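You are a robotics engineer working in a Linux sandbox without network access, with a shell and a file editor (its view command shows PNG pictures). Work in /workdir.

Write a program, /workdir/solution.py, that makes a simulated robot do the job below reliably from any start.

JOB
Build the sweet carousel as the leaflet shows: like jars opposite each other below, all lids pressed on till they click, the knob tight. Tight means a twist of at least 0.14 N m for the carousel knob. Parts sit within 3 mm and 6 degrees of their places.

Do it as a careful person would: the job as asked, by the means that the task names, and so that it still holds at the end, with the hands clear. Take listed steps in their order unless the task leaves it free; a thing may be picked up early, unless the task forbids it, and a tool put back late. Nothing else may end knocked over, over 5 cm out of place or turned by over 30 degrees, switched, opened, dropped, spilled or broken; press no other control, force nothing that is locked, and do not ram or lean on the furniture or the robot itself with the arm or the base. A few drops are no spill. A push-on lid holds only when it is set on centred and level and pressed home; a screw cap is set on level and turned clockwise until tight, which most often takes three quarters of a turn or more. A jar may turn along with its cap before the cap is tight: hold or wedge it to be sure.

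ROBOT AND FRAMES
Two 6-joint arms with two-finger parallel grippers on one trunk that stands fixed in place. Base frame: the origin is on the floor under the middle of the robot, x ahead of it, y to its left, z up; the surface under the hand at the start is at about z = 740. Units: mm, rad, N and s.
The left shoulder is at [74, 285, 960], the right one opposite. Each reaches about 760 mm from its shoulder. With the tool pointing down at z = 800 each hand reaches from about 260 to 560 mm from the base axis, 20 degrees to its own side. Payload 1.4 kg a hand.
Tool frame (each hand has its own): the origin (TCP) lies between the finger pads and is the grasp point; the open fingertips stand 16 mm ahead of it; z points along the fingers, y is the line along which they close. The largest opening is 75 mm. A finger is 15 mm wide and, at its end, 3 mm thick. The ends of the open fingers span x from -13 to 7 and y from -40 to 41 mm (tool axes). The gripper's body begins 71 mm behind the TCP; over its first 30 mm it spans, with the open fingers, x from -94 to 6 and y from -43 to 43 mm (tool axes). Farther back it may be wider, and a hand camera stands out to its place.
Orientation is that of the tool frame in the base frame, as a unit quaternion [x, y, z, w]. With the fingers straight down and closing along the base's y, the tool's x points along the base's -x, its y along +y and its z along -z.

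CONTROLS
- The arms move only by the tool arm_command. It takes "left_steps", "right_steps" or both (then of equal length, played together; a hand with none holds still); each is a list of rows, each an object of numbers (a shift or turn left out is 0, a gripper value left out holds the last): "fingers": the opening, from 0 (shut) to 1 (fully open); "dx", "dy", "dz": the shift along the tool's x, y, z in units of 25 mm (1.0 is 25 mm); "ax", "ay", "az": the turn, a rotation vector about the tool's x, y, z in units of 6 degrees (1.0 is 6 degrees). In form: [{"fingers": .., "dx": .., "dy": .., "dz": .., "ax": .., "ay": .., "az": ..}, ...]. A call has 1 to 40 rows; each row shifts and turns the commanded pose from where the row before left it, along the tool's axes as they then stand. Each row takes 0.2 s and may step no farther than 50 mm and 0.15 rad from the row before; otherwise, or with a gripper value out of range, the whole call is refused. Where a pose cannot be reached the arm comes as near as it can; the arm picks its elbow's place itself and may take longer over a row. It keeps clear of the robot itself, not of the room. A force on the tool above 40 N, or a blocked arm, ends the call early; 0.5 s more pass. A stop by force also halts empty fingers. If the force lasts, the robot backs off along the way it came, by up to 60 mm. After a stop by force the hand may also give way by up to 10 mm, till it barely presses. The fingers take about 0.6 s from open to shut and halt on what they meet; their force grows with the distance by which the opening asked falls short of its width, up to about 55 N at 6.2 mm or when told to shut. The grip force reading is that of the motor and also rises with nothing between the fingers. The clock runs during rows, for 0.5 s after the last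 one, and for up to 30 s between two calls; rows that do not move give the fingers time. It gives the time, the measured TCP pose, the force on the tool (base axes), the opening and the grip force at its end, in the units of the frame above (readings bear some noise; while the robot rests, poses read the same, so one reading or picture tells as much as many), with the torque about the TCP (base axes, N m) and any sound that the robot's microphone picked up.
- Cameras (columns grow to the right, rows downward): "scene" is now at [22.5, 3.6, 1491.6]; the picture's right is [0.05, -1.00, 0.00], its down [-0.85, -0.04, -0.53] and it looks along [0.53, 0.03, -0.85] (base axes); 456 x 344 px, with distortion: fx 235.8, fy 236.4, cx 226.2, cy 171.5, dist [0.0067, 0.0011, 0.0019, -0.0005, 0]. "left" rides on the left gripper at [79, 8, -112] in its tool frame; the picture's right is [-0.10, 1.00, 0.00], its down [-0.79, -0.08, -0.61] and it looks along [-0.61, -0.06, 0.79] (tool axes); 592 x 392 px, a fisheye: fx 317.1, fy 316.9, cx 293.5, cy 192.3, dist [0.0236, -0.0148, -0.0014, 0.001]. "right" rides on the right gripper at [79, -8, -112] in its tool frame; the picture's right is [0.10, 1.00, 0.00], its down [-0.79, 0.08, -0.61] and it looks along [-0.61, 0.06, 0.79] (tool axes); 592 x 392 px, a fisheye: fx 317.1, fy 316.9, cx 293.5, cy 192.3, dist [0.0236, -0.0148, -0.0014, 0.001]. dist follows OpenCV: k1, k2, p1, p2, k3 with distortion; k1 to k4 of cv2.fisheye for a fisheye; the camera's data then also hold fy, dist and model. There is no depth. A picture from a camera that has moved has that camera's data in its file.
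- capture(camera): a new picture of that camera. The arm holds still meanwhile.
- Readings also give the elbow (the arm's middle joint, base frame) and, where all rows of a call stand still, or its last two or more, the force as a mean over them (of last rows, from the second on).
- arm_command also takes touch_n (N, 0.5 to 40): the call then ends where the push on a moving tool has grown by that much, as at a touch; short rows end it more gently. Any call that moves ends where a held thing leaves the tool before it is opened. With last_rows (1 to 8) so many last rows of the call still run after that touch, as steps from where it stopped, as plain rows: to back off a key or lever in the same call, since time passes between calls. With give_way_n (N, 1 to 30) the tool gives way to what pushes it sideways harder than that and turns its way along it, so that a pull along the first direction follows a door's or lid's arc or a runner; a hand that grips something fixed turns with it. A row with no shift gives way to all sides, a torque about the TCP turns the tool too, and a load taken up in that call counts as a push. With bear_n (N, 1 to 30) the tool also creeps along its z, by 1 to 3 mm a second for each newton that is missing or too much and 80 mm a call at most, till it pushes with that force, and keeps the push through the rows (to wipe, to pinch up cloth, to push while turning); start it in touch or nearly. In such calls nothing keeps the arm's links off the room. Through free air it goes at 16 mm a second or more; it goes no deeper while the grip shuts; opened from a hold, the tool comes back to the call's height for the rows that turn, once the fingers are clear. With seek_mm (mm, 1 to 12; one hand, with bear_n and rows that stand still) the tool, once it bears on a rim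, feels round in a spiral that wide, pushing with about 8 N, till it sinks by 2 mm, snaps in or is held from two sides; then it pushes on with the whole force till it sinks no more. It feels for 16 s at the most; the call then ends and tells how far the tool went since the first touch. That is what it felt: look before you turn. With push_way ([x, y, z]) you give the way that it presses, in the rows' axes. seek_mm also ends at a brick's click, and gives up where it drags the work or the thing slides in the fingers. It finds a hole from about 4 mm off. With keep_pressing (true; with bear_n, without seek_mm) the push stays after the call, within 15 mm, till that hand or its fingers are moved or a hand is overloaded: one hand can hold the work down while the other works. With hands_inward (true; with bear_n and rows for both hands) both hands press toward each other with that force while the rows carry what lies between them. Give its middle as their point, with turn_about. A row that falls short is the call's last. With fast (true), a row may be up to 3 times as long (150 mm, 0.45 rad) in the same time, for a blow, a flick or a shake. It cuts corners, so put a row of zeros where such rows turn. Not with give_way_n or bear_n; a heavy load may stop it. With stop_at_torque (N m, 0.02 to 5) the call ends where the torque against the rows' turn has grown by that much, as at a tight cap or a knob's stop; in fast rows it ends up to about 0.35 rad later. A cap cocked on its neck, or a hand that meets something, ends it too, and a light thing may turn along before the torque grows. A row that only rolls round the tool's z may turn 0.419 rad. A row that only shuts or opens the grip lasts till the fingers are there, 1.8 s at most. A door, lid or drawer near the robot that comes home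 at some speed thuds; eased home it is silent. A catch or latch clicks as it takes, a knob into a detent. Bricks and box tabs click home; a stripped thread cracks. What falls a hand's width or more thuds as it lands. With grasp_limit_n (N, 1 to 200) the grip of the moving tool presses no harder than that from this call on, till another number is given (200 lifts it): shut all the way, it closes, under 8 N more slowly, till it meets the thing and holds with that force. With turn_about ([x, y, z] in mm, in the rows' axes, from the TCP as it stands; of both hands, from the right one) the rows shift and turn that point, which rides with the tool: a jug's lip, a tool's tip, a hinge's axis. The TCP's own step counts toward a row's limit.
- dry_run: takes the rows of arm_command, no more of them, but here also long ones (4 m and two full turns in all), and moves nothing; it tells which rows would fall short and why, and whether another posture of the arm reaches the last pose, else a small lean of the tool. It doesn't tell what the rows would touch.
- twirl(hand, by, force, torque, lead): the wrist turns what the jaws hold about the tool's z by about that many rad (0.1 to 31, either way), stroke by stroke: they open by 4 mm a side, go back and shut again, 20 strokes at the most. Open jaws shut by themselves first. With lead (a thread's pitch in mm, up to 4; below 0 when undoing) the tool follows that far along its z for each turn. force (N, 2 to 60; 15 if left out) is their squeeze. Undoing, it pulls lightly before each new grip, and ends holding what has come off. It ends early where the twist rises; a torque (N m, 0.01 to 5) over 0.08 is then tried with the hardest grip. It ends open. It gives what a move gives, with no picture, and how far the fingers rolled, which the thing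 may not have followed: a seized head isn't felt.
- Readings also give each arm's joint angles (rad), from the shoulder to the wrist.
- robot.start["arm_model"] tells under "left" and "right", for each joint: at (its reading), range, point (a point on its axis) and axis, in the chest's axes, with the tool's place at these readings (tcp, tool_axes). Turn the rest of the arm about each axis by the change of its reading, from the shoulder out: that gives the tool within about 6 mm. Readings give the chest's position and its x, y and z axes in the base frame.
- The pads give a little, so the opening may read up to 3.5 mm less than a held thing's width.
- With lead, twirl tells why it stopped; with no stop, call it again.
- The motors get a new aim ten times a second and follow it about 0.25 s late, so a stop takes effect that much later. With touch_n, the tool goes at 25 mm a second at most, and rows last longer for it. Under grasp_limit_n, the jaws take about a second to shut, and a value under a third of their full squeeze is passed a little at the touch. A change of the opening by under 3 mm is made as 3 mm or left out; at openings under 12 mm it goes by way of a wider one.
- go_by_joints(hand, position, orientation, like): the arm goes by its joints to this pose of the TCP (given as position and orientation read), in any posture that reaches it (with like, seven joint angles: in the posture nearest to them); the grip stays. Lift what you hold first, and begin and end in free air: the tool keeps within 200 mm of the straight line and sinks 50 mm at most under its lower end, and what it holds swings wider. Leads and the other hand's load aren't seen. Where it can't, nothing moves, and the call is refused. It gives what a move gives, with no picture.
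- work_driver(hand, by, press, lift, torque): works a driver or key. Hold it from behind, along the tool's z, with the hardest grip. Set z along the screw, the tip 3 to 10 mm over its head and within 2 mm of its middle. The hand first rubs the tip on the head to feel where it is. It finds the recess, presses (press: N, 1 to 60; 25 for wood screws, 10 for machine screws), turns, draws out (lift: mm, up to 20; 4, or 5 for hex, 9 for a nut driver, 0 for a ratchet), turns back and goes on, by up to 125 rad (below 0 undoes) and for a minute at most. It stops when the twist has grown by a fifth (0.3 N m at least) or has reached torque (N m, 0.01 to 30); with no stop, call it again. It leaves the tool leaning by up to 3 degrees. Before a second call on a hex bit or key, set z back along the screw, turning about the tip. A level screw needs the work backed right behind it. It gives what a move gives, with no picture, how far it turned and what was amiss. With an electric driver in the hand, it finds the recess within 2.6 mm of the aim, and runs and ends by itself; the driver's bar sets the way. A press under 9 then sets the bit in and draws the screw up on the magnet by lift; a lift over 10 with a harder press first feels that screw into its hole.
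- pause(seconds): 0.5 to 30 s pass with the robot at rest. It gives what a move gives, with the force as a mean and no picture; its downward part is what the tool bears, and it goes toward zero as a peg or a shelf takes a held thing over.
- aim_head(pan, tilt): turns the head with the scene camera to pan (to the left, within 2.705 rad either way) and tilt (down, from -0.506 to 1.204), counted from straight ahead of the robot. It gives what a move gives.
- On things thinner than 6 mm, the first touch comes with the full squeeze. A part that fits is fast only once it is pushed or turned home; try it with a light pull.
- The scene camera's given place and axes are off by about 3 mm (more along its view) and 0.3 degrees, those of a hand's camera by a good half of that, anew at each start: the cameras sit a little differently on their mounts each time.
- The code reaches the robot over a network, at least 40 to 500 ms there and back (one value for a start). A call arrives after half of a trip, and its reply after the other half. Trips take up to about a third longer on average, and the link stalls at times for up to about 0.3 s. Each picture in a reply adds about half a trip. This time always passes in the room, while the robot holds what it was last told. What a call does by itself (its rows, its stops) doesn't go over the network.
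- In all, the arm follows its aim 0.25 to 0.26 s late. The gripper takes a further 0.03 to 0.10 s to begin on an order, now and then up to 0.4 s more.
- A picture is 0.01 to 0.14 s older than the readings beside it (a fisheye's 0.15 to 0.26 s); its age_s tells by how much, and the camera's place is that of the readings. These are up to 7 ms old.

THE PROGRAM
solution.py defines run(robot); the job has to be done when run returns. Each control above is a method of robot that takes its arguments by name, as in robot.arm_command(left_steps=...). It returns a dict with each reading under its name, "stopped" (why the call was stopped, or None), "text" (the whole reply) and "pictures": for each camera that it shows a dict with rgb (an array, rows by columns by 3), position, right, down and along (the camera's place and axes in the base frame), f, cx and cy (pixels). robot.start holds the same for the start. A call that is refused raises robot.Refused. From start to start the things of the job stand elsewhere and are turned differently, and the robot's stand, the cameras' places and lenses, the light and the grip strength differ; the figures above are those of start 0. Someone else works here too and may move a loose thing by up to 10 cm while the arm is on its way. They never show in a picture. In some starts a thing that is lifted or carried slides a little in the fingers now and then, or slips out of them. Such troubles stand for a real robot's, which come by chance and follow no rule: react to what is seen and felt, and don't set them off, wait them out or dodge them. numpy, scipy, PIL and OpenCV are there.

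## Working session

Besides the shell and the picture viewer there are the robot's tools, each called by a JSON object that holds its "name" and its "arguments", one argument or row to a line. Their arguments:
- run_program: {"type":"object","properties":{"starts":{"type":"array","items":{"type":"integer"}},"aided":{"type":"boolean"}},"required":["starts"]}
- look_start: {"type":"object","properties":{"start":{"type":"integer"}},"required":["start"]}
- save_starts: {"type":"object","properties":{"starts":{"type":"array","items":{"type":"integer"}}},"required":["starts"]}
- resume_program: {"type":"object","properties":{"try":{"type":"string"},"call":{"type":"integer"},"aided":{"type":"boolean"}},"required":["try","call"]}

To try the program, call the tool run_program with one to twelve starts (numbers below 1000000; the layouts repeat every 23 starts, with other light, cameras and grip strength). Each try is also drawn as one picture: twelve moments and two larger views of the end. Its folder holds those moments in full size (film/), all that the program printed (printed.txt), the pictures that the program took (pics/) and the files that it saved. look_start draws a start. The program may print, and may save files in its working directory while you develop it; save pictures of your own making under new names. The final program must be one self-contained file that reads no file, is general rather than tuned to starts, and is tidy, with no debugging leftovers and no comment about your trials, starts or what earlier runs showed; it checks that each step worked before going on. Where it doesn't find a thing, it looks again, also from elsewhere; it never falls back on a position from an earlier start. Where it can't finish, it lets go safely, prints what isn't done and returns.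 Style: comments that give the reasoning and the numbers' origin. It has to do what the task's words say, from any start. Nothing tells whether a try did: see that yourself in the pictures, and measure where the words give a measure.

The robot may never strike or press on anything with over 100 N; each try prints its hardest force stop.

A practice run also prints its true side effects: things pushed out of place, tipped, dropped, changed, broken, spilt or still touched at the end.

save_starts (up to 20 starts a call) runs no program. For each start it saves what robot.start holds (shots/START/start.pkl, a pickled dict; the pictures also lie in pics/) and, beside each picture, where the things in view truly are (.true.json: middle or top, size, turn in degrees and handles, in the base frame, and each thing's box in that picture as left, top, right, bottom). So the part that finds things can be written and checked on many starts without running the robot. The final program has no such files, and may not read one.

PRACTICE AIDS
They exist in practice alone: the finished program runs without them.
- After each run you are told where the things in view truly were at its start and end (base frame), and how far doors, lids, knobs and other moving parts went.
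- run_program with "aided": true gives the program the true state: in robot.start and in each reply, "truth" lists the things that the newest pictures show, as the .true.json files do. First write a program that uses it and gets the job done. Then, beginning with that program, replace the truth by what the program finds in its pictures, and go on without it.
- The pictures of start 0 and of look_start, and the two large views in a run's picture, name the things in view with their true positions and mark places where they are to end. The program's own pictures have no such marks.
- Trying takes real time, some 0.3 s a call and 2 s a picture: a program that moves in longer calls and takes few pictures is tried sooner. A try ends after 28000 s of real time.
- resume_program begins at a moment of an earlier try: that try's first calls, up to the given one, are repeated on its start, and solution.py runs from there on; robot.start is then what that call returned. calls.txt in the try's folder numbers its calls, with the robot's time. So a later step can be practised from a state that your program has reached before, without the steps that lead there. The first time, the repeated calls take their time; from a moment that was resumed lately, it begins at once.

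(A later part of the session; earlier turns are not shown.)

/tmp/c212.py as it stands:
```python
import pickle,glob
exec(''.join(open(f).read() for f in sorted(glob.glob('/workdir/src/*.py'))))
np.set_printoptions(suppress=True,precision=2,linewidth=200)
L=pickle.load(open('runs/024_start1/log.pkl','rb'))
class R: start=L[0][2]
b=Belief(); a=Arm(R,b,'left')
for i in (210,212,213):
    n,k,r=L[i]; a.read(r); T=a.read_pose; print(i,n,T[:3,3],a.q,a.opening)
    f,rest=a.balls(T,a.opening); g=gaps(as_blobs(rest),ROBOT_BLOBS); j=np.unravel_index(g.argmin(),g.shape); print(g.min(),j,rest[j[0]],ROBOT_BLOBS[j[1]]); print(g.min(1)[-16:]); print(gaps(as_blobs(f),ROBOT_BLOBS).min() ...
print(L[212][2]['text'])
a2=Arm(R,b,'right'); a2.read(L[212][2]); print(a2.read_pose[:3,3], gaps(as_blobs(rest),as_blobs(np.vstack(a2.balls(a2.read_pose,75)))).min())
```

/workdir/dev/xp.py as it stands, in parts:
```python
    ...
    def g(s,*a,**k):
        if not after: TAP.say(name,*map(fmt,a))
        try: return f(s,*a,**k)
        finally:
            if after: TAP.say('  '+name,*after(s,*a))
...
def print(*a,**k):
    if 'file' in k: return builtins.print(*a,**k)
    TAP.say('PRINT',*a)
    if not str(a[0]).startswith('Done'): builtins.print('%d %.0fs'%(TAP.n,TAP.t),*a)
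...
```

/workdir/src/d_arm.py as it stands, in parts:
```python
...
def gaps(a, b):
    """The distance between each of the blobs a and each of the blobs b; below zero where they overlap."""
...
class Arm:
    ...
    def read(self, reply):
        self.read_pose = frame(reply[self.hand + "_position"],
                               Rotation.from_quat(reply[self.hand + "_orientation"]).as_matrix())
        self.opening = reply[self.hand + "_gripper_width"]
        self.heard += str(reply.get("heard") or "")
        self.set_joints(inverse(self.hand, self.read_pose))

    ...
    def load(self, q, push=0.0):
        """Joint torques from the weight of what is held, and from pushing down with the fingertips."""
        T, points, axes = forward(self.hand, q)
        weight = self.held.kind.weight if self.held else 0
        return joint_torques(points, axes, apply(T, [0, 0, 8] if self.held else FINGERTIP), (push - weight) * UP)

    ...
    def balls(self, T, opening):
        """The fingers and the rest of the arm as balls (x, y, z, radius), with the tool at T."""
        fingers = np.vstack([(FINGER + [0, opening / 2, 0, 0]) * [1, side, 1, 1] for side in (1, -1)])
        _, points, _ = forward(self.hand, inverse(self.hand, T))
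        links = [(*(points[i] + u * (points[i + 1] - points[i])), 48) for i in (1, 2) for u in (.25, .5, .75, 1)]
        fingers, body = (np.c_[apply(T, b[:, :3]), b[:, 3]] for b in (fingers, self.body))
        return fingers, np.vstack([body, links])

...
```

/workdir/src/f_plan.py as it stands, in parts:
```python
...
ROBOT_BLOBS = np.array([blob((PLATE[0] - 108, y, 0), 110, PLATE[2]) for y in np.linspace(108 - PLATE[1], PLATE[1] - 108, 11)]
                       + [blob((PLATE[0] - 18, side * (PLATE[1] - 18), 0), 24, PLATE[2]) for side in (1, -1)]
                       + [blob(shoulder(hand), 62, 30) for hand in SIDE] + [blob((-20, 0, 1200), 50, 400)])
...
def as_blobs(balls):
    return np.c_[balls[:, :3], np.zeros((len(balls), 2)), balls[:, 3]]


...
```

```bash
cd /workdir; cat >> /tmp/c212.py <<'E'
print('----')
a.read(L[212][2]); T=a.read_pose; print(T)
f,rest=a.balls(T,a.opening); g=gaps(as_blobs(rest[:-8]),ROBOT_BLOBS); j=np.unravel_index(g.argmin(),g.shape); print(g.min(),j,rest[j[0]],a.body[j[0]],ROBOT_BLOBS[j[1]])
E=pickle.load(open('/tmp/E.pkl','rb')); print(type(E),len(E)); print(E[0])
E
python /tmp/c212.py | sed -n '/----/,$p'
```

```text
----
[[   0.32    0.91   -0.28  226.  ]
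 [   0.64   -0.42   -0.65 -298.3 ]
 [  -0.7     0.03   -0.71  786.3 ]
 [   0.      0.      0.      1.  ]]
29.682766788802162 (np.int64(12), np.int64(0)) [ 180.65 -295.99  896.06    4.  ] [-90. -39. -67.   4.] [  38. -312.    0.  110.  893.    0.]
<class 'tuple'> 2
[('left', array([[ -0.89,   0.37,   0.27, 287.3 ],
       [  0.36,   0.93,  -0.11, 208.56],
       [ -0.29,   0.  ,  -0.96, 756.  ],
       [  0.  ,   0.  ,   0.  ,   1.  ]])), ('right', array([[ -0.32,  -0.91,   0.25, 239.08],
       [ -0.72,   0.41,   0.56, 103.  ],
       [ -0.61,   0.  ,  -0.79, 790.  ],
       [  0.  ,   0.  ,   0.  ,   1.  ]])), ('right', array([[  -0.64,   -0.77,    0.  ,  216.35],
       [  -0.77,    0.64,    0.  , -110.08],
       [  -0.  ,    0.  ,   -1.  ,  756.  ],
       [   0.  ,    0.  ,    0.  ,    1.  ]])), ('left', array([[ -0.37,  -0.79,   0.5 , 242.66],
       [ -0.47,   0.62,   0.63, 532.92],
       [ -0.8 ,   0.  ,  -0.59, 756.  ],
       [  0.  ,   0.  ,   0.  ,   1.  ]])), ('right', array([[  -0.25,    0.97,    0.03,  105.66],
       [   0.96,    0.25,   -0.13, -476.18],
       [  -0.13,    0.  ,   -0.99,  830.  ],
       [   0.  ,    0.  ,    0.  ,    1.  ]])), ('right', array([[  -0.75,    0.51,    0.43,  249.83],
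       [   0.44,    0.86,   -0.25, -411.2 ],
       [  -0.5 ,    0.  ,   -0.86,  903.67],
       [   0.  ,    0.  ,    0.  ,    1.  ]])), ('right', array([[  -0.92,   -0.2 ,    0.33,  298.17],
       [  -0.19,    0.98,    0.07, -251.78],
       [  -0.34,    0.  ,   -0.94,  756.  ],
       [   0.  ,    0.  ,    0.  ,    1.  ]])), ('left', array([[ -0.45,   0.89,   0.11, 229.32],
       [  0.86,   0.46,  -0.22, -24.48],
       [ -0.24,   0.  ,  -0.97, 756.  ],
       [  0.  ,   0.  ,   0.  ,   1.  ]])), ('right', array([[ -0.67,  -0.72,   0.18, 254.03],
       [ -0.69,   0.7 ,   0.18, -99.52],
       [ -0.26,   0.  ,  -0.97, 756.  ],
       [  0.  ,   0.  ,   0.  ,   1.  ]])), ('right', array([[  -0.83,    0.35,    0.44,  185.96],
       [   0.31,    0.94,   -0.16, -486.44],
       [  -0.47,    0.  ,   -0.88,  756.  ],
       [   0.  ,    0.  ,    0.  ,    1.  ]])), ('right', array([[  -0.87,   -0.46,    0.19,  277.28],
       [  -0.45,    0.89,    0.1 , -186.8 ],
       [  -0.21,    0.  ,   -0.98,  756.  ],
       [   0.  ,    0.  ,    0.  ,    1.  ]])), ('right', array([[  -0.5 ,   -0.35,    0.79,  266.79],
       [  -0.19,    0.94,    0.3 , -222.04],
       [  -0.84,    0.  ,   -0.54,  924.98],
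       [   0.  ,    0.  ,    0.  ,    1.  ]])), ('left', array([[ -0.77,  -0.21,   0.61, 282.07],
       [ -0.16,   0.98,   0.13, 347.05],
       [ -0.62,   0.  ,  -0.78, 919.01],
       [  0.  ,   0.  ,   0.  ,   1.  ]])), ('right', array([[  -0.57,   -0.61,    0.55,  289.23],
       [  -0.44,    0.79,    0.42, -124.  ],
       [  -0.7 ,    0.  ,   -0.72,  756.  ],
       [   0.  ,    0.  ,    0.  ,    1.  ]])), ('left', array([[ -0.18,   0.93,   0.32, 143.61],
       [  0.46,   0.37,  -0.81,  88.96],
       [ -0.87,   0.  ,  -0.5 , 997.18],
       [  0.  ,   0.  ,   0.  ,   1.  ]])), ('right', array([[  -0.97,    0.06,    0.25,  250.7 ],
       [   0.05,    1.  ,   -0.01, -310.67],
       [  -0.25,    0.  ,   -0.97,  889.92],
       [   0.  ,    0.  ,    0.  ,    1.  ]])), ('left', array([[ -0.62,  -0.71,   0.32, 281.68],
       [ -0.63,   0.7 ,   0.33, 275.8 ],
       [ -0.46,   0.  ,  -0.89, 756.  ],
       [  0.  ,   0.  ,   0.  ,   1.  ]])), ('right', array([[  -0.95,   -0.31,    0.03,  249.89],
       [  -0.31,    0.95,    0.01, -237.2 ],
       [  -0.03,    0.  ,   -1.  ,  756.  ],
       [   0.  ,    0.  ,    0.  ,    1.  ]])), ('left', array([[ -0.81,  -0.42,   0.41, 303.97],
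       [ -0.38,   0.91,   0.19, 413.3 ],
       [ -0.45,   0.  ,  -0.89, 790.  ],
       [  0.  ,   0.  ,   0.  ,   1.  ]])), ('right', array([[  -0.8 ,   -0.24,    0.55,  314.46],
       [  -0.2 ,    0.97,    0.13, -237.59],
       [  -0.56,    0.  ,   -0.83,  790.  ],
       [   0.  ,    0.  ,    0.  ,    1.  ]])), ('left', array([[ -0.55,  -0.49,   0.68, 268.67],
       [ -0.31,   0.87,   0.38, 351.78],
       [ -0.77,   0.  ,  -0.63, 905.41],
       [  0.  ,   0.  ,   0.  ,   1.  ]])), ('right', array([[  -0.51,   -0.77,    0.38,  263.78],
       [  -0.62,    0.64,    0.46, -269.84],
       [  -0.6 ,    0.  ,   -0.8 ,  756.  ],
       [   0.  ,    0.  ,    0.  ,    1.  ]])), ('left', array([[ -0.19,  -0.98,   0.08, 100.19],
       [ -0.9 ,   0.2 ,   0.38, 495.92],
       [ -0.38,   0.  ,  -0.92, 830.  ],
       [  0.  ,   0.  ,   0.  ,   1.  ]])), ('right', array([[  -0.44,   -0.54,    0.72,  300.57],
       [  -0.28,    0.84,    0.46, -147.19],
       [  -0.85,    0.  ,   -0.52,  858.92],
       [   0.  ,    0.  ,    0.  ,    1.  ]])), ('right', array([[  -0.84,    0.33,    0.42,  217.83],
       [   0.29,    0.95,   -0.15, -354.58],
       [  -0.45,    0.  ,   -0.89,  966.35],
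       [   0.  ,    0.  ,    0.  ,    1.  ]])), ('left', array([[ -0.82,  -0.51,   0.25, 211.52],
       [ -0.49,   0.86,   0.15, 389.55],
       [ -0.29,   0.  ,  -0.96, 926.61],
       [  0.  ,   0.  ,   0.  ,   1.  ]])), ('right', array([[  -0.48,   -0.77,    0.43,  199.56],
       [  -0.57,    0.64,    0.51, -133.83],
       [  -0.66,    0.  ,   -0.75,  962.24],
       [   0.  ,    0.  ,    0.  ,    1.  ]])), ('left', array([[ -0.52,   0.85,   0.14, 215.98],
       [  0.82,   0.53,  -0.22,  53.15],
       [ -0.26,   0.  ,  -0.96, 830.  ],
       [  0.  ,   0.  ,   0.  ,   1.  ]])), ('right', array([[  -0.54,    0.8 ,    0.25,  245.99],
       [   0.73,    0.6 ,   -0.33, -549.26],
       [  -0.42,    0.  ,   -0.91,  790.  ],
       [   0.  ,    0.  ,    0.  ,    1.  ]])), ('right', array([[  -0.55,    0.75,    0.35,  270.19],
       [   0.64,    0.66,   -0.41, -541.28],
       [  -0.54,    0.  ,   -0.84,  756.  ],
       [   0.  ,    0.  ,    0.  ,    1.  ]])), ('right', array([[  -0.86,    0.48,    0.18,  281.6 ],
       [   0.47,    0.88,   -0.1 , -422.08],
       [  -0.2 ,    0.  ,   -0.98,  756.  ],
       [   0.  ,    0.  ,    0.  ,    1.  ]])), ('left', array([[ -0.91,   0.01,   0.41, 182.87],
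       [  0.01,   1.  ,  -0.01, 455.27],
       [ -0.41,   0.  ,  -0.91, 830.  ],
       [  0.  ,   0.  ,   0.  ,   1.  ]])), ('right', array([[  -0.56,    0.29,    0.78,  281.16],
       [   0.17,    0.96,   -0.23, -366.71],
       [  -0.81,    0.  ,   -0.59,  964.89],
       [   0.  ,    0.  ,    0.  ,    1.  ]])), ('right', array([[  -0.63,   -0.76,    0.14,  223.95],
       [  -0.74,    0.65,    0.16, -263.35],
       [  -0.21,    0.  ,   -0.98,  790.  ],
       [   0.  ,    0.  ,    0.  ,    1.  ]])), ('left', array([[ -0.32,  -0.77,   0.55, 258.76],
       [ -0.39,   0.63,   0.67, 543.09],
       [ -0.86,   0.  ,  -0.5 , 790.  ],
       [  0.  ,   0.  ,   0.  ,   1.  ]])), ('right', array([[  -0.31,   -0.91,    0.26,  239.34],
       [  -0.69,    0.41,    0.6 , -247.03],
       [  -0.65,    0.  ,   -0.76,  756.  ],
       [   0.  ,    0.  ,    0.  ,    1.  ]])), ('right', array([[  -0.89,    0.32,    0.33,  237.85],
       [   0.3 ,    0.95,   -0.11, -360.93],
       [  -0.35,    0.  ,   -0.94,  830.  ],
       [   0.  ,    0.  ,    0.  ,    1.  ]])), ('left', array([[ -0.46,   0.6 ,   0.65, 282.7 ],
       [  0.35,   0.8 ,  -0.49, 348.88],
       [ -0.81,   0.  ,  -0.58, 830.  ],
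       [  0.  ,   0.  ,   0.  ,   1.  ]])), ('right', array([[  -0.11,   -0.99,    0.04,  229.71],
       [  -0.93,    0.11,    0.34, -112.36],
       [  -0.34,    0.  ,   -0.94,  756.  ],
       [   0.  ,    0.  ,    0.  ,    1.  ]])), ('right', array([[  -0.42,    0.86,    0.28,  259.58],
       [   0.72,    0.5 ,   -0.48, -346.84],
       [  -0.55,    0.  ,   -0.83,  790.  ],
       [   0.  ,    0.  ,    0.  ,    1.  ]])), ('left', array([[ -0.47,   0.63,   0.62, 291.26],
       [  0.38,   0.78,  -0.5 , 112.05],
       [ -0.8 ,   0.  ,  -0.6 , 830.  ],
       [  0.  ,   0.  ,   0.  ,   1.  ]])), ('right', array([[  -0.96,   -0.24,    0.13,  236.74],
       [  -0.24,    0.97,    0.03, -256.56],
       [  -0.13,    0.  ,   -0.99,  830.  ],
       [   0.  ,    0.  ,    0.  ,    1.  ]])), ('left', array([[ -0.36,   0.89,   0.26, 226.05],
       [  0.72,   0.45,  -0.53, -32.88],
       [ -0.59,   0.  ,  -0.81, 830.  ],
       [  0.  ,   0.  ,   0.  ,   1.  ]])), ('right', array([[  -0.51,   -0.79,    0.33,  196.21],
       [  -0.66,    0.61,    0.43, -124.7 ],
       [  -0.54,    0.  ,   -0.84,  902.58],
       [   0.  ,    0.  ,    0.  ,    1.  ]])), ('right', array([[  -0.84,    0.38,    0.38,  202.01],
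       [   0.35,    0.93,   -0.16, -485.98],
       [  -0.41,    0.  ,   -0.91,  790.  ],
       [   0.  ,    0.  ,    0.  ,    1.  ]])), ('left', array([[ -0.59,  -0.55,   0.59, 186.42],
       [ -0.39,   0.84,   0.39, 515.68],
       [ -0.71,   0.  ,  -0.71, 756.  ],
       [  0.  ,   0.  ,   0.  ,   1.  ]])), ('right', array([[  -0.46,   -0.85,    0.26,  242.02],
       [  -0.74,    0.53,    0.43, -266.9 ],
       [  -0.5 ,    0.  ,   -0.87,  756.  ],
       [   0.  ,    0.  ,    0.  ,    1.  ]])), ('right', array([[  -0.87,    0.46,    0.17,  280.82],
       [   0.45,    0.89,   -0.09, -415.06],
       [  -0.19,    0.  ,   -0.98,  756.  ],
       [   0.  ,    0.  ,    0.  ,    1.  ]])), ('right', array([[ -0.24,  -0.93,   0.28, 239.81],
       [ -0.61,   0.37,   0.7 ,  29.08],
       [ -0.75,   0.  ,  -0.66, 756.  ],
       [  0.  ,   0.  ,   0.  ,   1.  ]])), ('right', array([[  -0.44,    0.79,    0.43,  115.05],
       [   0.57,    0.62,   -0.55, -560.24],
       [  -0.7 ,    0.  ,   -0.72,  830.  ],
       [   0.  ,    0.  ,    0.  ,    1.  ]])), ('left', array([[ -0.36,  -0.93,   0.1 , 162.47],
       [ -0.9 ,   0.37,   0.24, 556.27],
       [ -0.26,   0.  ,  -0.96, 756.  ],
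       [  0.  ,   0.  ,   0.  ,   1.  ]])), ('right', array([[  -0.62,    0.5 ,    0.61,  306.86],
       [   0.36,    0.87,   -0.35, -442.43],
       [  -0.7 ,    0.  ,   -0.71,  756.  ],
       [   0.  ,    0.  ,    0.  ,    1.  ]])), ('left', array([[ -0.47,   0.81,   0.35, 253.66],
       [  0.65,   0.58,  -0.48,  56.65],
       [ -0.59,   0.  ,  -0.81, 756.  ],
       [  0.  ,   0.  ,   0.  ,   1.  ]])), ('right', array([[  -0.18,    0.97,    0.13,  107.86],
       [   0.79,    0.22,   -0.57, -509.6 ],
       [  -0.59,    0.  ,   -0.81,  866.12],
       [   0.  ,    0.  ,    0.  ,    1.  ]])), ('right', array([[  -0.28,    0.96,    0.06,  135.54],
       [   0.94,    0.28,   -0.2 , -555.05],
       [  -0.21,    0.  ,   -0.98,  756.  ],
       [   0.  ,    0.  ,    0.  ,    1.  ]])), ('right', array([[  -0.62,   -0.74,    0.28,  167.6 ],
       [  -0.67,    0.67,    0.3 , -164.53],
       [  -0.41,    0.  ,   -0.91,  952.1 ],
       [   0.  ,    0.  ,    0.  ,    1.  ]])), ('left', array([[ -0.4 ,   0.81,   0.43, 191.36],
       [  0.55,   0.59,  -0.59, 119.79],
       [ -0.73,   0.  ,  -0.68, 973.42],
       [  0.  ,   0.  ,   0.  ,   1.  ]])), ('right', array([[   0.13,    0.98,   -0.14,  216.14],
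       [   0.68,   -0.19,   -0.71, -495.24],
       [  -0.72,    0.  ,   -0.69,  790.  ],
       [   0.  ,    0.  ,    0.  ,    1.  ]])), ('right', array([[ -0.39,  -0.81,   0.44, 260.19],
       [ -0.54,   0.59,   0.6 , -25.19],
       [ -0.75,   0.  ,  -0.67, 830.  ],
       [  0.  ,   0.  ,   0.  ,   1.  ]])), ('left', array([[ -0.97,   0.08,   0.24, 293.27],
       [  0.08,   1.  ,  -0.02, 281.54],
       [ -0.24,   0.  ,  -0.97, 756.  ],
       [  0.  ,   0.  ,   0.  ,   1.  ]])), ('right', array([[  -0.6 ,   -0.6 ,    0.53,  288.85],
       [  -0.45,    0.8 ,    0.4 , -276.98],
       [  -0.66,    0.  ,   -0.75,  756.  ],
       [   0.  ,    0.  ,    0.  ,    1.  ]])), ('right', array([[  -0.76,    0.24,    0.6 ,  318.36],
       [   0.19,    0.97,   -0.15, -363.3 ],
       [  -0.62,    0.  ,   -0.79,  790.  ],
       [   0.  ,    0.  ,    0.  ,    1.  ]])), ('left', array([[ -0.88,   0.06,   0.48, 314.6 ],
       [  0.05,   1.  ,  -0.03, 285.75],
       [ -0.48,   0.  ,  -0.88, 756.  ],
       [  0.  ,   0.  ,   0.  ,   1.  ]])), ('right', array([[  -0.84,   -0.52,    0.18,  219.76],
       [  -0.51,    0.85,    0.11, -202.81],
       [  -0.21,    0.  ,   -0.98,  830.  ],
       [   0.  ,    0.  ,    0.  ,    1.  ]])), ('right', array([[ -0.54,  -0.78,   0.31, 257.01],
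       [ -0.68,   0.62,   0.39, -22.9 ],
       [ -0.5 ,   0.  ,  -0.86, 756.  ],
       [  0.  ,   0.  ,   0.  ,   1.  ]])), ('right', array([[ -0.45,  -0.89,   0.02, 213.08],
       [ -0.89,   0.45,   0.05,   2.47],
       [ -0.05,   0.  ,  -1.  , 830.  ],
       [  0.  ,   0.  ,   0.  ,   1.  ]])), ('left', array([[ -0.44,   0.89,   0.09, 228.25],
       [  0.87,   0.45,  -0.18, 248.33],
       [ -0.21,   0.  ,  -0.98, 790.  ],
       [  0.  ,   0.  ,   0.  ,   1.  ]])), ('right', array([[  -0.7 ,    0.71,    0.06,  245.09],
       [   0.71,    0.7 ,   -0.06, -486.84],
       [  -0.08,    0.  ,   -1.  ,  756.  ],
       [   0.  ,    0.  ,    0.  ,    1.  ]])), ('left', array([[ -0.73,  -0.43,   0.53, 311.76],
       [ -0.35,   0.9 ,   0.25, 402.97],
       [ -0.58,   0.  ,  -0.81, 756.  ],
       [  0.  ,   0.  ,   0.  ,   1.  ]])), ('right', array([[  -0.89,    0.34,    0.3 ,  227.81],
       [   0.32,    0.94,   -0.11, -380.22],
       [  -0.32,    0.  ,   -0.95,  830.  ],
       [   0.  ,    0.  ,    0.  ,    1.  ]])), ('left', array([[ -0.77,  -0.32,   0.54, 313.78],
       [ -0.26,   0.95,   0.18, 386.13],
       [ -0.57,   0.  ,  -0.82, 790.  ],
       [  0.  ,   0.  ,   0.  ,   1.  ]])), ('right', array([[ -0.31,  -0.94,   0.16, 233.82],
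       [ -0.83,   0.35,   0.43, 164.55],
       [ -0.46,   0.  ,  -0.89, 790.  ],
       [  0.  ,   0.  ,   0.  ,   1.  ]])), ('right', array([[  -0.68,    0.54,    0.49,  304.17],
       [   0.44,    0.84,   -0.31, -456.46],
       [  -0.58,    0.  ,   -0.81,  756.  ],
       [   0.  ,    0.  ,    0.  ,    1.  ]])), ('left', array([[ -0.59,   0.67,   0.46, 265.26],
       [  0.53,   0.74,  -0.41, 115.49],
       [ -0.62,   0.  ,  -0.79, 830.  ],
       [  0.  ,   0.  ,   0.  ,   1.  ]])), ('right', array([[  -0.6 ,    0.74,    0.3 ,  269.65],
       [   0.66,    0.67,   -0.34, -533.76],
       [  -0.45,    0.  ,   -0.89,  756.  ],
       [   0.  ,    0.  ,    0.  ,    1.  ]])), ('left', array([[ -0.49,   0.86,   0.17, 232.28],
       [  0.81,   0.52,  -0.29,  13.86],
       [ -0.34,   0.  ,  -0.94, 790.  ],
       [  0.  ,   0.  ,   0.  ,   1.  ]])), ('right', array([[  -0.84,    0.48,    0.26,  172.88],
       [   0.46,    0.88,   -0.14, -469.92],
       [  -0.3 ,    0.  ,   -0.95,  790.  ],
       [   0.  ,    0.  ,    0.  ,    1.  ]])), ('right', array([[  -0.77,    0.52,    0.36,  296.47],
       [   0.47,    0.85,   -0.22, -334.68],
       [  -0.43,    0.  ,   -0.9 ,  756.  ],
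       [   0.  ,    0.  ,    0.  ,    1.  ]])), ('left', array([[ -0.47,  -0.61,   0.64, 302.28],
       [ -0.36,   0.79,   0.49, 486.92],
       [ -0.8 ,   0.  ,  -0.6 , 830.  ],
       [  0.  ,   0.  ,   0.  ,   1.  ]])), ('right', array([[  -0.54,    0.33,    0.78,  286.6 ],
< truncated lines 246-715 >
...,    0.  ,   -0.49,  756.  ],
       [   0.  ,    0.  ,    0.  ,    1.  ]])), ('left', array([[  0.12,   0.99,  -0.07, 234.16],
       [  0.84,  -0.14,  -0.52, 151.31],
       [ -0.53,   0.  ,  -0.85, 756.  ],
       [  0.  ,   0.  ,   0.  ,   1.  ]])), ('right', array([[   0.07,   -1.  ,   -0.04,  114.45],
       [  -0.88,   -0.08,    0.47, -194.19],
       [  -0.48,    0.  ,   -0.88,  908.97],
       [   0.  ,    0.  ,    0.  ,    1.  ]])), ('right', array([[ -0.28,  -0.93,   0.25, 238.93],
       [ -0.69,   0.38,   0.62, 138.93],
       [ -0.67,   0.  ,  -0.74, 790.  ],
       [  0.  ,   0.  ,   0.  ,   1.  ]])), ('left', array([[ -0.36,   0.84,   0.39, 177.76],
       [  0.57,   0.54,  -0.62, 114.17],
       [ -0.74,   0.  ,  -0.68, 979.05],
       [  0.  ,   0.  ,   0.  ,   1.  ]])), ('right', array([[  -0.76,    0.31,    0.58,  292.18],
       [   0.24,    0.95,   -0.19, -375.02],
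       [  -0.6 ,    0.  ,   -0.8 ,  830.  ],
       [   0.  ,    0.  ,    0.  ,    1.  ]])), ('left', array([[ -0.77,  -0.13,   0.63, 307.94],
       [ -0.1 ,   0.99,   0.08, 332.  ],
       [ -0.63,   0.  ,  -0.77, 830.  ],
       [  0.  ,   0.  ,   0.  ,   1.  ]])), ('right', array([[ -0.36,  -0.82,   0.44, 256.72],
       [ -0.52,   0.57,   0.64, -16.58],
       [ -0.77,   0.  ,  -0.63, 830.  ],
       [  0.  ,   0.  ,   0.  ,   1.  ]])), ('right', array([[  -0.17,    0.98,    0.01,  121.84],
       [   0.98,    0.17,   -0.04, -415.49],
       [  -0.04,    0.  ,   -1.  ,  920.52],
       [   0.  ,    0.  ,    0.  ,    1.  ]])), ('left', array([[ -0.41,  -0.91,   0.02, 175.53],
       [ -0.91,   0.41,   0.03, 519.45],
       [ -0.04,   0.  ,  -1.  , 756.  ],
       [  0.  ,   0.  ,   0.  ,   1.  ]])), ('right', array([[  -0.75,    0.54,    0.39,  297.35],
       [   0.48,    0.84,   -0.25, -452.28],
       [  -0.46,    0.  ,   -0.89,  790.  ],
       [   0.  ,    0.  ,    0.  ,    1.  ]])), ('right', array([[  -0.99,   -0.08,    0.11,  241.34],
       [  -0.08,    1.  ,    0.01, -284.53],
       [  -0.11,    0.  ,   -0.99,  830.  ],
       [   0.  ,    0.  ,    0.  ,    1.  ]])), ('left', array([[ -0.46,  -0.89,   0.09, 187.11],
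       [ -0.87,   0.46,   0.17, 542.73],
       [ -0.19,   0.  ,  -0.98, 756.  ],
       [  0.  ,   0.  ,   0.  ,   1.  ]])), ('right', array([[  -0.93,   -0.35,    0.12,  228.68],
       [  -0.35,    0.94,    0.04, -237.19],
       [  -0.13,    0.  ,   -0.99,  867.65],
       [   0.  ,    0.  ,    0.  ,    1.  ]])), ('right', array([[  -0.4 ,    0.7 ,    0.6 ,  290.95],
       [   0.39,    0.72,   -0.58, -525.82],
       [  -0.83,    0.  ,   -0.55,  790.  ],
       [   0.  ,    0.  ,    0.  ,    1.  ]])), ('left', array([[ -0.79,   0.14,   0.59, 290.22],
       [  0.11,   0.99,  -0.08, 420.82],
       [ -0.6 ,   0.  ,  -0.8 , 790.  ],
       [  0.  ,   0.  ,   0.  ,   1.  ]])), ('right', array([[  -0.14,   -0.99,    0.03,  142.41],
       [  -0.97,    0.15,    0.2 , -241.6 ],
       [  -0.2 ,    0.  ,   -0.98,  965.28],
       [   0.  ,    0.  ,    0.  ,    1.  ]])), ('right', array([[  -0.45,   -0.88,    0.15,  142.83],
       [  -0.83,    0.47,    0.28, -145.85],
       [  -0.32,    0.  ,   -0.95,  936.53],
       [   0.  ,    0.  ,    0.  ,    1.  ]])), ('left', array([[ -0.2 ,  -0.96,   0.22, 117.99],
       [ -0.64,   0.29,   0.71, 489.32],
       [ -0.74,   0.  ,  -0.67, 997.69],
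       [  0.  ,   0.  ,   0.  ,   1.  ]])), ('left', array([[ -0.92,  -0.09,   0.38, 305.  ],
       [ -0.08,   1.  ,   0.03, 322.17],
       [ -0.38,   0.  ,  -0.92, 756.  ],
       [  0.  ,   0.  ,   0.  ,   1.  ]])), ('right', array([[  -0.69,    0.72,    0.06,  183.84],
       [   0.72,    0.69,   -0.07, -429.24],
       [  -0.09,    0.  ,   -1.  ,  830.  ],
       [   0.  ,    0.  ,    0.  ,    1.  ]])), ('right', array([[  -0.88,   -0.46,    0.15,  101.52],
       [  -0.45,    0.89,    0.08, -204.65],
       [  -0.17,    0.  ,   -0.99,  917.37],
       [   0.  ,    0.  ,    0.  ,    1.  ]])), ('right', array([[  -0.98,    0.03,    0.18,  244.92],
       [   0.03,    1.  ,   -0.01, -305.4 ],
       [  -0.18,    0.  ,   -0.98,  830.  ],
       [   0.  ,    0.  ,    0.  ,    1.  ]])), ('right', array([[  -0.6 ,   -0.61,    0.52,  287.61],
       [  -0.46,    0.79,    0.4 , -125.18],
       [  -0.66,    0.  ,   -0.76,  790.  ],
       [   0.  ,    0.  ,    0.  ,    1.  ]])), ('right', array([[  -0.66,   -0.75,    0.09,  207.69],
       [  -0.74,    0.67,    0.1 , -134.25],
       [  -0.13,    0.  ,   -0.99,  830.  ],
       [   0.  ,    0.  ,    0.  ,    1.  ]])), ('right', array([[ -0.54,  -0.82,   0.18, 241.5 ],
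       [ -0.78,   0.57,   0.26, -38.89],
       [ -0.31,   0.  ,  -0.95, 756.  ],
       [  0.  ,   0.  ,   0.  ,   1.  ]])), ('right', array([[  -0.51,    0.33,    0.8 ,  278.93],
       [   0.18,    0.94,   -0.28, -376.77],
       [  -0.84,    0.  ,   -0.54,  948.33],
       [   0.  ,    0.  ,    0.  ,    1.  ]])), ('left', array([[ -0.26,  -0.95,   0.18, 236.07],
       [ -0.79,   0.32,   0.53, 425.12],
       [ -0.56,   0.  ,  -0.83, 756.  ],
       [  0.  ,   0.  ,   0.  ,   1.  ]])), ('right', array([[  -0.9 ,    0.23,    0.37,  241.93],
       [   0.21,    0.97,   -0.09, -343.25],
       [  -0.38,    0.  ,   -0.92,  830.  ],
       [   0.  ,    0.  ,    0.  ,    1.  ]])), ('left', array([[ -0.77,  -0.46,   0.44, 304.82],
       [ -0.4 ,   0.89,   0.23, 427.43],
       [ -0.49,   0.  ,  -0.87, 756.  ],
       [  0.  ,   0.  ,   0.  ,   1.  ]])), ('right', array([[  -0.88,   -0.47,    0.  ,  209.93],
       [  -0.47,    0.88,    0.  , -219.86],
       [  -0.01,    0.  ,   -1.  ,  830.  ],
       [   0.  ,    0.  ,    0.  ,    1.  ]])), ('right', array([[ -0.32,  -0.93,   0.16, 233.74],
       [ -0.84,   0.36,   0.41, 149.6 ],
       [ -0.44,   0.  ,  -0.9 , 790.  ],
       [  0.  ,   0.  ,   0.  ,   1.  ]])), ('left', array([[ -0.96,   0.  ,   0.27, 297.  ],
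       [  0.  ,   1.  ,  -0.  , 299.99],
       [ -0.27,   0.  ,  -0.96, 756.  ],
       [  0.  ,   0.  ,   0.  ,   1.  ]])), ('right', array([[  -0.6 ,    0.58,    0.55,  236.28],
       [   0.43,    0.82,   -0.39, -424.83],
       [  -0.67,    0.  ,   -0.74,  885.74],
       [   0.  ,    0.  ,    0.  ,    1.  ]])), ('right', array([[  -0.32,    0.87,    0.37,  200.93],
       [   0.58,    0.49,   -0.65, -551.16],
       [  -0.75,    0.  ,   -0.66,  756.  ],
       [   0.  ,    0.  ,    0.  ,    1.  ]])), ('left', array([[ -0.8 ,  -0.21,   0.56, 134.54],
       [ -0.17,   0.98,   0.12, 504.86],
       [ -0.57,   0.  ,  -0.82, 790.  ],
       [  0.  ,   0.  ,   0.  ,   1.  ]])), ('right', array([[  -0.4 ,    0.92,    0.04,  160.37],
       [   0.91,    0.4 ,   -0.08, -528.97],
       [  -0.09,    0.  ,   -1.  ,  756.  ],
       [   0.  ,    0.  ,    0.  ,    1.  ]])), ('right', array([[  -0.8 ,   -0.55,    0.24,  258.81],
       [  -0.52,    0.84,    0.15, -376.44],
       [  -0.28,    0.  ,   -0.96,  756.  ],
       [   0.  ,    0.  ,    0.  ,    1.  ]])), ('left', array([[ -0.2 ,  -0.97,   0.09, 122.31],
       [ -0.89,   0.22,   0.39, 572.98],
       [ -0.4 ,   0.  ,  -0.92, 756.  ],
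       [  0.  ,   0.  ,   0.  ,   1.  ]])), ('right', array([[  -0.98,   -0.2 ,    0.08,  263.83],
       [  -0.2 ,    0.98,    0.02, -258.54],
       [  -0.08,    0.  ,   -1.  ,  756.  ],
       [   0.  ,    0.  ,    0.  ,    1.  ]])), ('right', array([[  -0.22,    0.97,    0.1 ,  105.46],
       [   0.88,    0.24,   -0.41, -471.06],
       [  -0.43,    0.  ,   -0.91,  951.63],
       [   0.  ,    0.  ,    0.  ,    1.  ]])), ('left', array([[ -0.9 ,  -0.4 ,   0.18, 283.53],
       [ -0.39,   0.92,   0.08, 397.82],
       [ -0.2 ,   0.  ,  -0.98, 756.  ],
       [  0.  ,   0.  ,   0.  ,   1.  ]])), ('right', array([[  -0.03,    1.  ,    0.03,  203.91],
       [   0.76,    0.04,   -0.65, -483.24],
       [  -0.65,    0.  ,   -0.76,  756.  ],
       [   0.  ,    0.  ,    0.  ,    1.  ]])), ('right', array([[ -0.25,  -0.91,   0.32, 239.17],
       [ -0.56,   0.41,   0.72, 102.96],
       [ -0.79,   0.  ,  -0.61, 830.  ],
       [  0.  ,   0.  ,   0.  ,   1.  ]])), ('left', array([[ -0.61,   0.78,   0.12, 175.78],
       [  0.77,   0.62,  -0.15, 154.43],
       [ -0.19,   0.  ,  -0.98, 881.24],
       [  0.  ,   0.  ,   0.  ,   1.  ]])), ('right', array([[  -0.97,    0.18,    0.18,  283.27],
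       [   0.18,    0.98,   -0.03, -340.98],
       [  -0.18,    0.  ,   -0.98,  756.  ],
       [   0.  ,    0.  ,    0.  ,    1.  ]])), ('left', array([[ -0.75,  -0.52,   0.4 , 300.34],
       [ -0.46,   0.85,   0.25, 447.51],
       [ -0.48,   0.  ,  -0.88, 756.  ],
       [  0.  ,   0.  ,   0.  ,   1.  ]])), ('right', array([[  -0.88,    0.33,    0.34,  236.44],
       [   0.31,    0.94,   -0.12, -361.94],
       [  -0.36,    0.  ,   -0.93,  830.  ],
       [   0.  ,    0.  ,    0.  ,    1.  ]])), ('left', array([[ -0.72,  -0.59,   0.36, 221.05],
       [ -0.53,   0.81,   0.27, 418.59],
       [ -0.45,   0.  ,  -0.89, 932.45],
       [  0.  ,   0.  ,   0.  ,   1.  ]])), ('right', array([[  -0.18,    0.95,    0.24,  198.89],
       [   0.58,    0.3 ,   -0.76, -587.18],
       [  -0.8 ,    0.  ,   -0.6 ,  830.  ],
       [   0.  ,    0.  ,    0.  ,    1.  ]])), ('right', array([[  -0.82,    0.29,    0.49,  264.97],
       [   0.25,    0.96,   -0.15, -361.52],
       [  -0.51,    0.  ,   -0.86,  924.37],
       [   0.  ,    0.  ,    0.  ,    1.  ]])), ('right', array([[  -0.4 ,    0.91,    0.09,  126.82],
       [   0.89,    0.41,   -0.19, -550.23],
       [  -0.21,    0.  ,   -0.98,  756.  ],
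       [   0.  ,    0.  ,    0.  ,    1.  ]])), ('right', array([[  -0.22,    0.97,    0.02,  225.62],
       [   0.97,    0.23,   -0.1 , -432.34],
       [  -0.1 ,    0.  ,   -0.99,  756.  ],
       [   0.  ,    0.  ,    0.  ,    1.  ]])), ('left', array([[ -0.44,  -0.7 ,   0.56, 224.47],
       [ -0.44,   0.71,   0.55, 462.21],
       [ -0.78,   0.  ,  -0.62, 963.04],
       [  0.  ,   0.  ,   0.  ,   1.  ]])), ('right', array([[  -0.49,    0.35,    0.8 ,  174.22],
       [   0.18,    0.94,   -0.3 , -511.08],
       [  -0.85,    0.  ,   -0.53,  790.  ],
       [   0.  ,    0.  ,    0.  ,    1.  ]])), ('right', array([[  -0.63,    0.76,    0.15,  121.93],
       [   0.74,    0.65,   -0.18, -531.87],
       [  -0.23,    0.  ,   -0.97,  756.  ],
       [   0.  ,    0.  ,    0.  ,    1.  ]])), ('right', array([[  -0.5 ,    0.55,    0.67,  190.85],
       [   0.33,    0.83,   -0.44, -525.83],
       [  -0.8 ,    0.  ,   -0.6 ,  830.  ],
       [   0.  ,    0.  ,    0.  ,    1.  ]])), ('left', array([[ -0.24,  -0.94,   0.22, 158.72],
       [ -0.69,   0.33,   0.64, 583.29],
       [ -0.68,   0.  ,  -0.73, 830.  ],
       [  0.  ,   0.  ,   0.  ,   1.  ]])), ('right', array([[  -0.99,   -0.1 ,    0.13,  241.04],
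       [  -0.1 ,    0.99,    0.01, -281.36],
       [  -0.13,    0.  ,   -0.99,  830.  ],
       [   0.  ,    0.  ,    0.  ,    1.  ]])), ('right', array([[  -0.55,    0.84,    0.04,   94.15],
       [   0.83,    0.55,   -0.05, -469.6 ],
       [  -0.07,    0.  ,   -1.  ,  830.  ],
       [   0.  ,    0.  ,    0.  ,    1.  ]])), ('left', array([[ -0.55,  -0.69,   0.48, 290.4 ],
       [ -0.52,   0.72,   0.45, 519.18],
       [ -0.66,   0.  ,  -0.75, 830.  ],
       [  0.  ,   0.  ,   0.  ,   1.  ]])), ('right', array([[  -0.89,    0.39,    0.22,  287.16],
       [   0.38,    0.92,   -0.09, -396.99],
       [  -0.23,    0.  ,   -0.97,  756.  ],
       [   0.  ,    0.  ,    0.  ,    1.  ]])), ('right', array([[  -0.68,    0.45,    0.59,  307.93],
       [   0.34,    0.89,   -0.29, -203.62],
       [  -0.66,    0.  ,   -0.76,  756.  ],
       [   0.  ,    0.  ,    0.  ,    1.  ]])), ('right', array([[ -0.3 ,  -0.91,   0.29, 240.67],
       [ -0.65,   0.42,   0.63,  89.1 ],
       [ -0.69,   0.  ,  -0.72, 756.  ],
       [  0.  ,   0.  ,   0.  ,   1.  ]])), ('left', array([[ -0.81,  -0.09,   0.58, 318.87],
       [ -0.08,   1.  ,   0.05, 324.26],
       [ -0.58,   0.  ,  -0.82, 790.  ],
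       [  0.  ,   0.  ,   0.  ,   1.  ]])), ('right', array([[  -0.93,    0.23,    0.29,  295.6 ],
       [   0.22,    0.97,   -0.07, -355.28],
       [  -0.3 ,    0.  ,   -0.95,  756.  ],
       [   0.  ,    0.  ,    0.  ,    1.  ]])), ('left', array([[ -0.86,  -0.51,   0.06, 256.19],
       [ -0.51,   0.86,   0.04, 414.19],
       [ -0.07,   0.  ,  -1.  , 756.  ],
       [  0.  ,   0.  ,   0.  ,   1.  ]])), ('right', array([[  -0.53,    0.25,    0.81,  322.26],
       [   0.14,    0.97,   -0.21, -368.27],
       [  -0.84,    0.  ,   -0.55,  864.51],
       [   0.  ,    0.  ,    0.  ,    1.  ]])), ('left', array([[ -0.55,   0.63,   0.54, 286.84],
       [  0.45,   0.77,  -0.44, 114.55],
       [ -0.7 ,   0.  ,  -0.72, 756.  ],
       [  0.  ,   0.  ,   0.  ,   1.  ]])), ('right', array([[  -0.69,    0.72,    0.04,  240.88],
       [   0.72,    0.69,   -0.04, -293.48],
       [  -0.05,    0.  ,   -1.  ,  756.  ],
       [   0.  ,    0.  ,    0.  ,    1.  ]])), ('right', array([[  -0.94,    0.21,    0.29,  295.81],
       [   0.2 ,    0.98,   -0.06, -349.72],
       [  -0.29,    0.  ,   -0.96,  756.  ],
       [   0.  ,    0.  ,    0.  ,    1.  ]])), ('left', array([[ -0.62,  -0.75,   0.25, 254.96],
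       [ -0.69,   0.67,   0.28, 518.72],
       [ -0.37,   0.  ,  -0.93, 790.  ],
       [  0.  ,   0.  ,   0.  ,   1.  ]])), ('right', array([[  -0.27,    0.96,    0.07,  134.97],
       [   0.93,    0.28,   -0.22, -556.26],
       [  -0.23,    0.  ,   -0.97,  756.  ],
       [   0.  ,    0.  ,    0.  ,    1.  ]])), ('right', array([[  -0.68,    0.46,    0.57,  104.  ],
       [   0.35,    0.89,   -0.3 , -425.51],
       [  -0.65,    0.  ,   -0.76,  922.63],
       [   0.  ,    0.  ,    0.  ,    1.  ]])), ('left', array([[ -0.96,  -0.27,   0.04, 227.67],
       [ -0.27,   0.96,   0.01, 346.51],
       [ -0.04,   0.  ,  -1.  , 830.  ],
       [  0.  ,   0.  ,   0.  ,   1.  ]])), ('right', array([[  -0.51,    0.81,    0.29,  244.03],
       [   0.71,    0.59,   -0.4 , -554.42],
       [  -0.49,    0.  ,   -0.87,  790.  ],
       [   0.  ,    0.  ,    0.  ,    1.  ]])), ('right', array([[  -0.94,    0.32,    0.1 ,  266.38],
       [   0.32,    0.95,   -0.03, -370.24],
       [  -0.1 ,    0.  ,   -0.99,  756.  ],
       [   0.  ,    0.  ,    0.  ,    1.  ]])), ('right', array([[  -0.69,    0.59,    0.42,  198.91],
       [   0.5 ,    0.81,   -0.3 , -243.4 ],
       [  -0.52,    0.  ,   -0.85,  852.02],
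       [   0.  ,    0.  ,    0.  ,    1.  ]])), ('left', array([[ -0.89,   0.08,   0.45, 274.37],
       [  0.07,   1.  ,  -0.03, 283.54],
       [ -0.45,   0.  ,  -0.89, 901.46],
       [  0.  ,   0.  ,   0.  ,   1.  ]])), ('right', array([[  -0.72,    0.69,    0.1 ,  193.76],
       [   0.68,    0.73,   -0.1 , -275.41],
       [  -0.14,    0.  ,   -0.99,  869.33],
       [   0.  ,    0.  ,    0.  ,    1.  ]])), ('right', array([[  -0.4 ,    0.85,    0.34,  224.72],
       [   0.65,    0.52,   -0.56, -567.33],
       [  -0.65,    0.  ,   -0.76,  830.  ],
       [   0.  ,    0.  ,    0.  ,    1.  ]]))]
```

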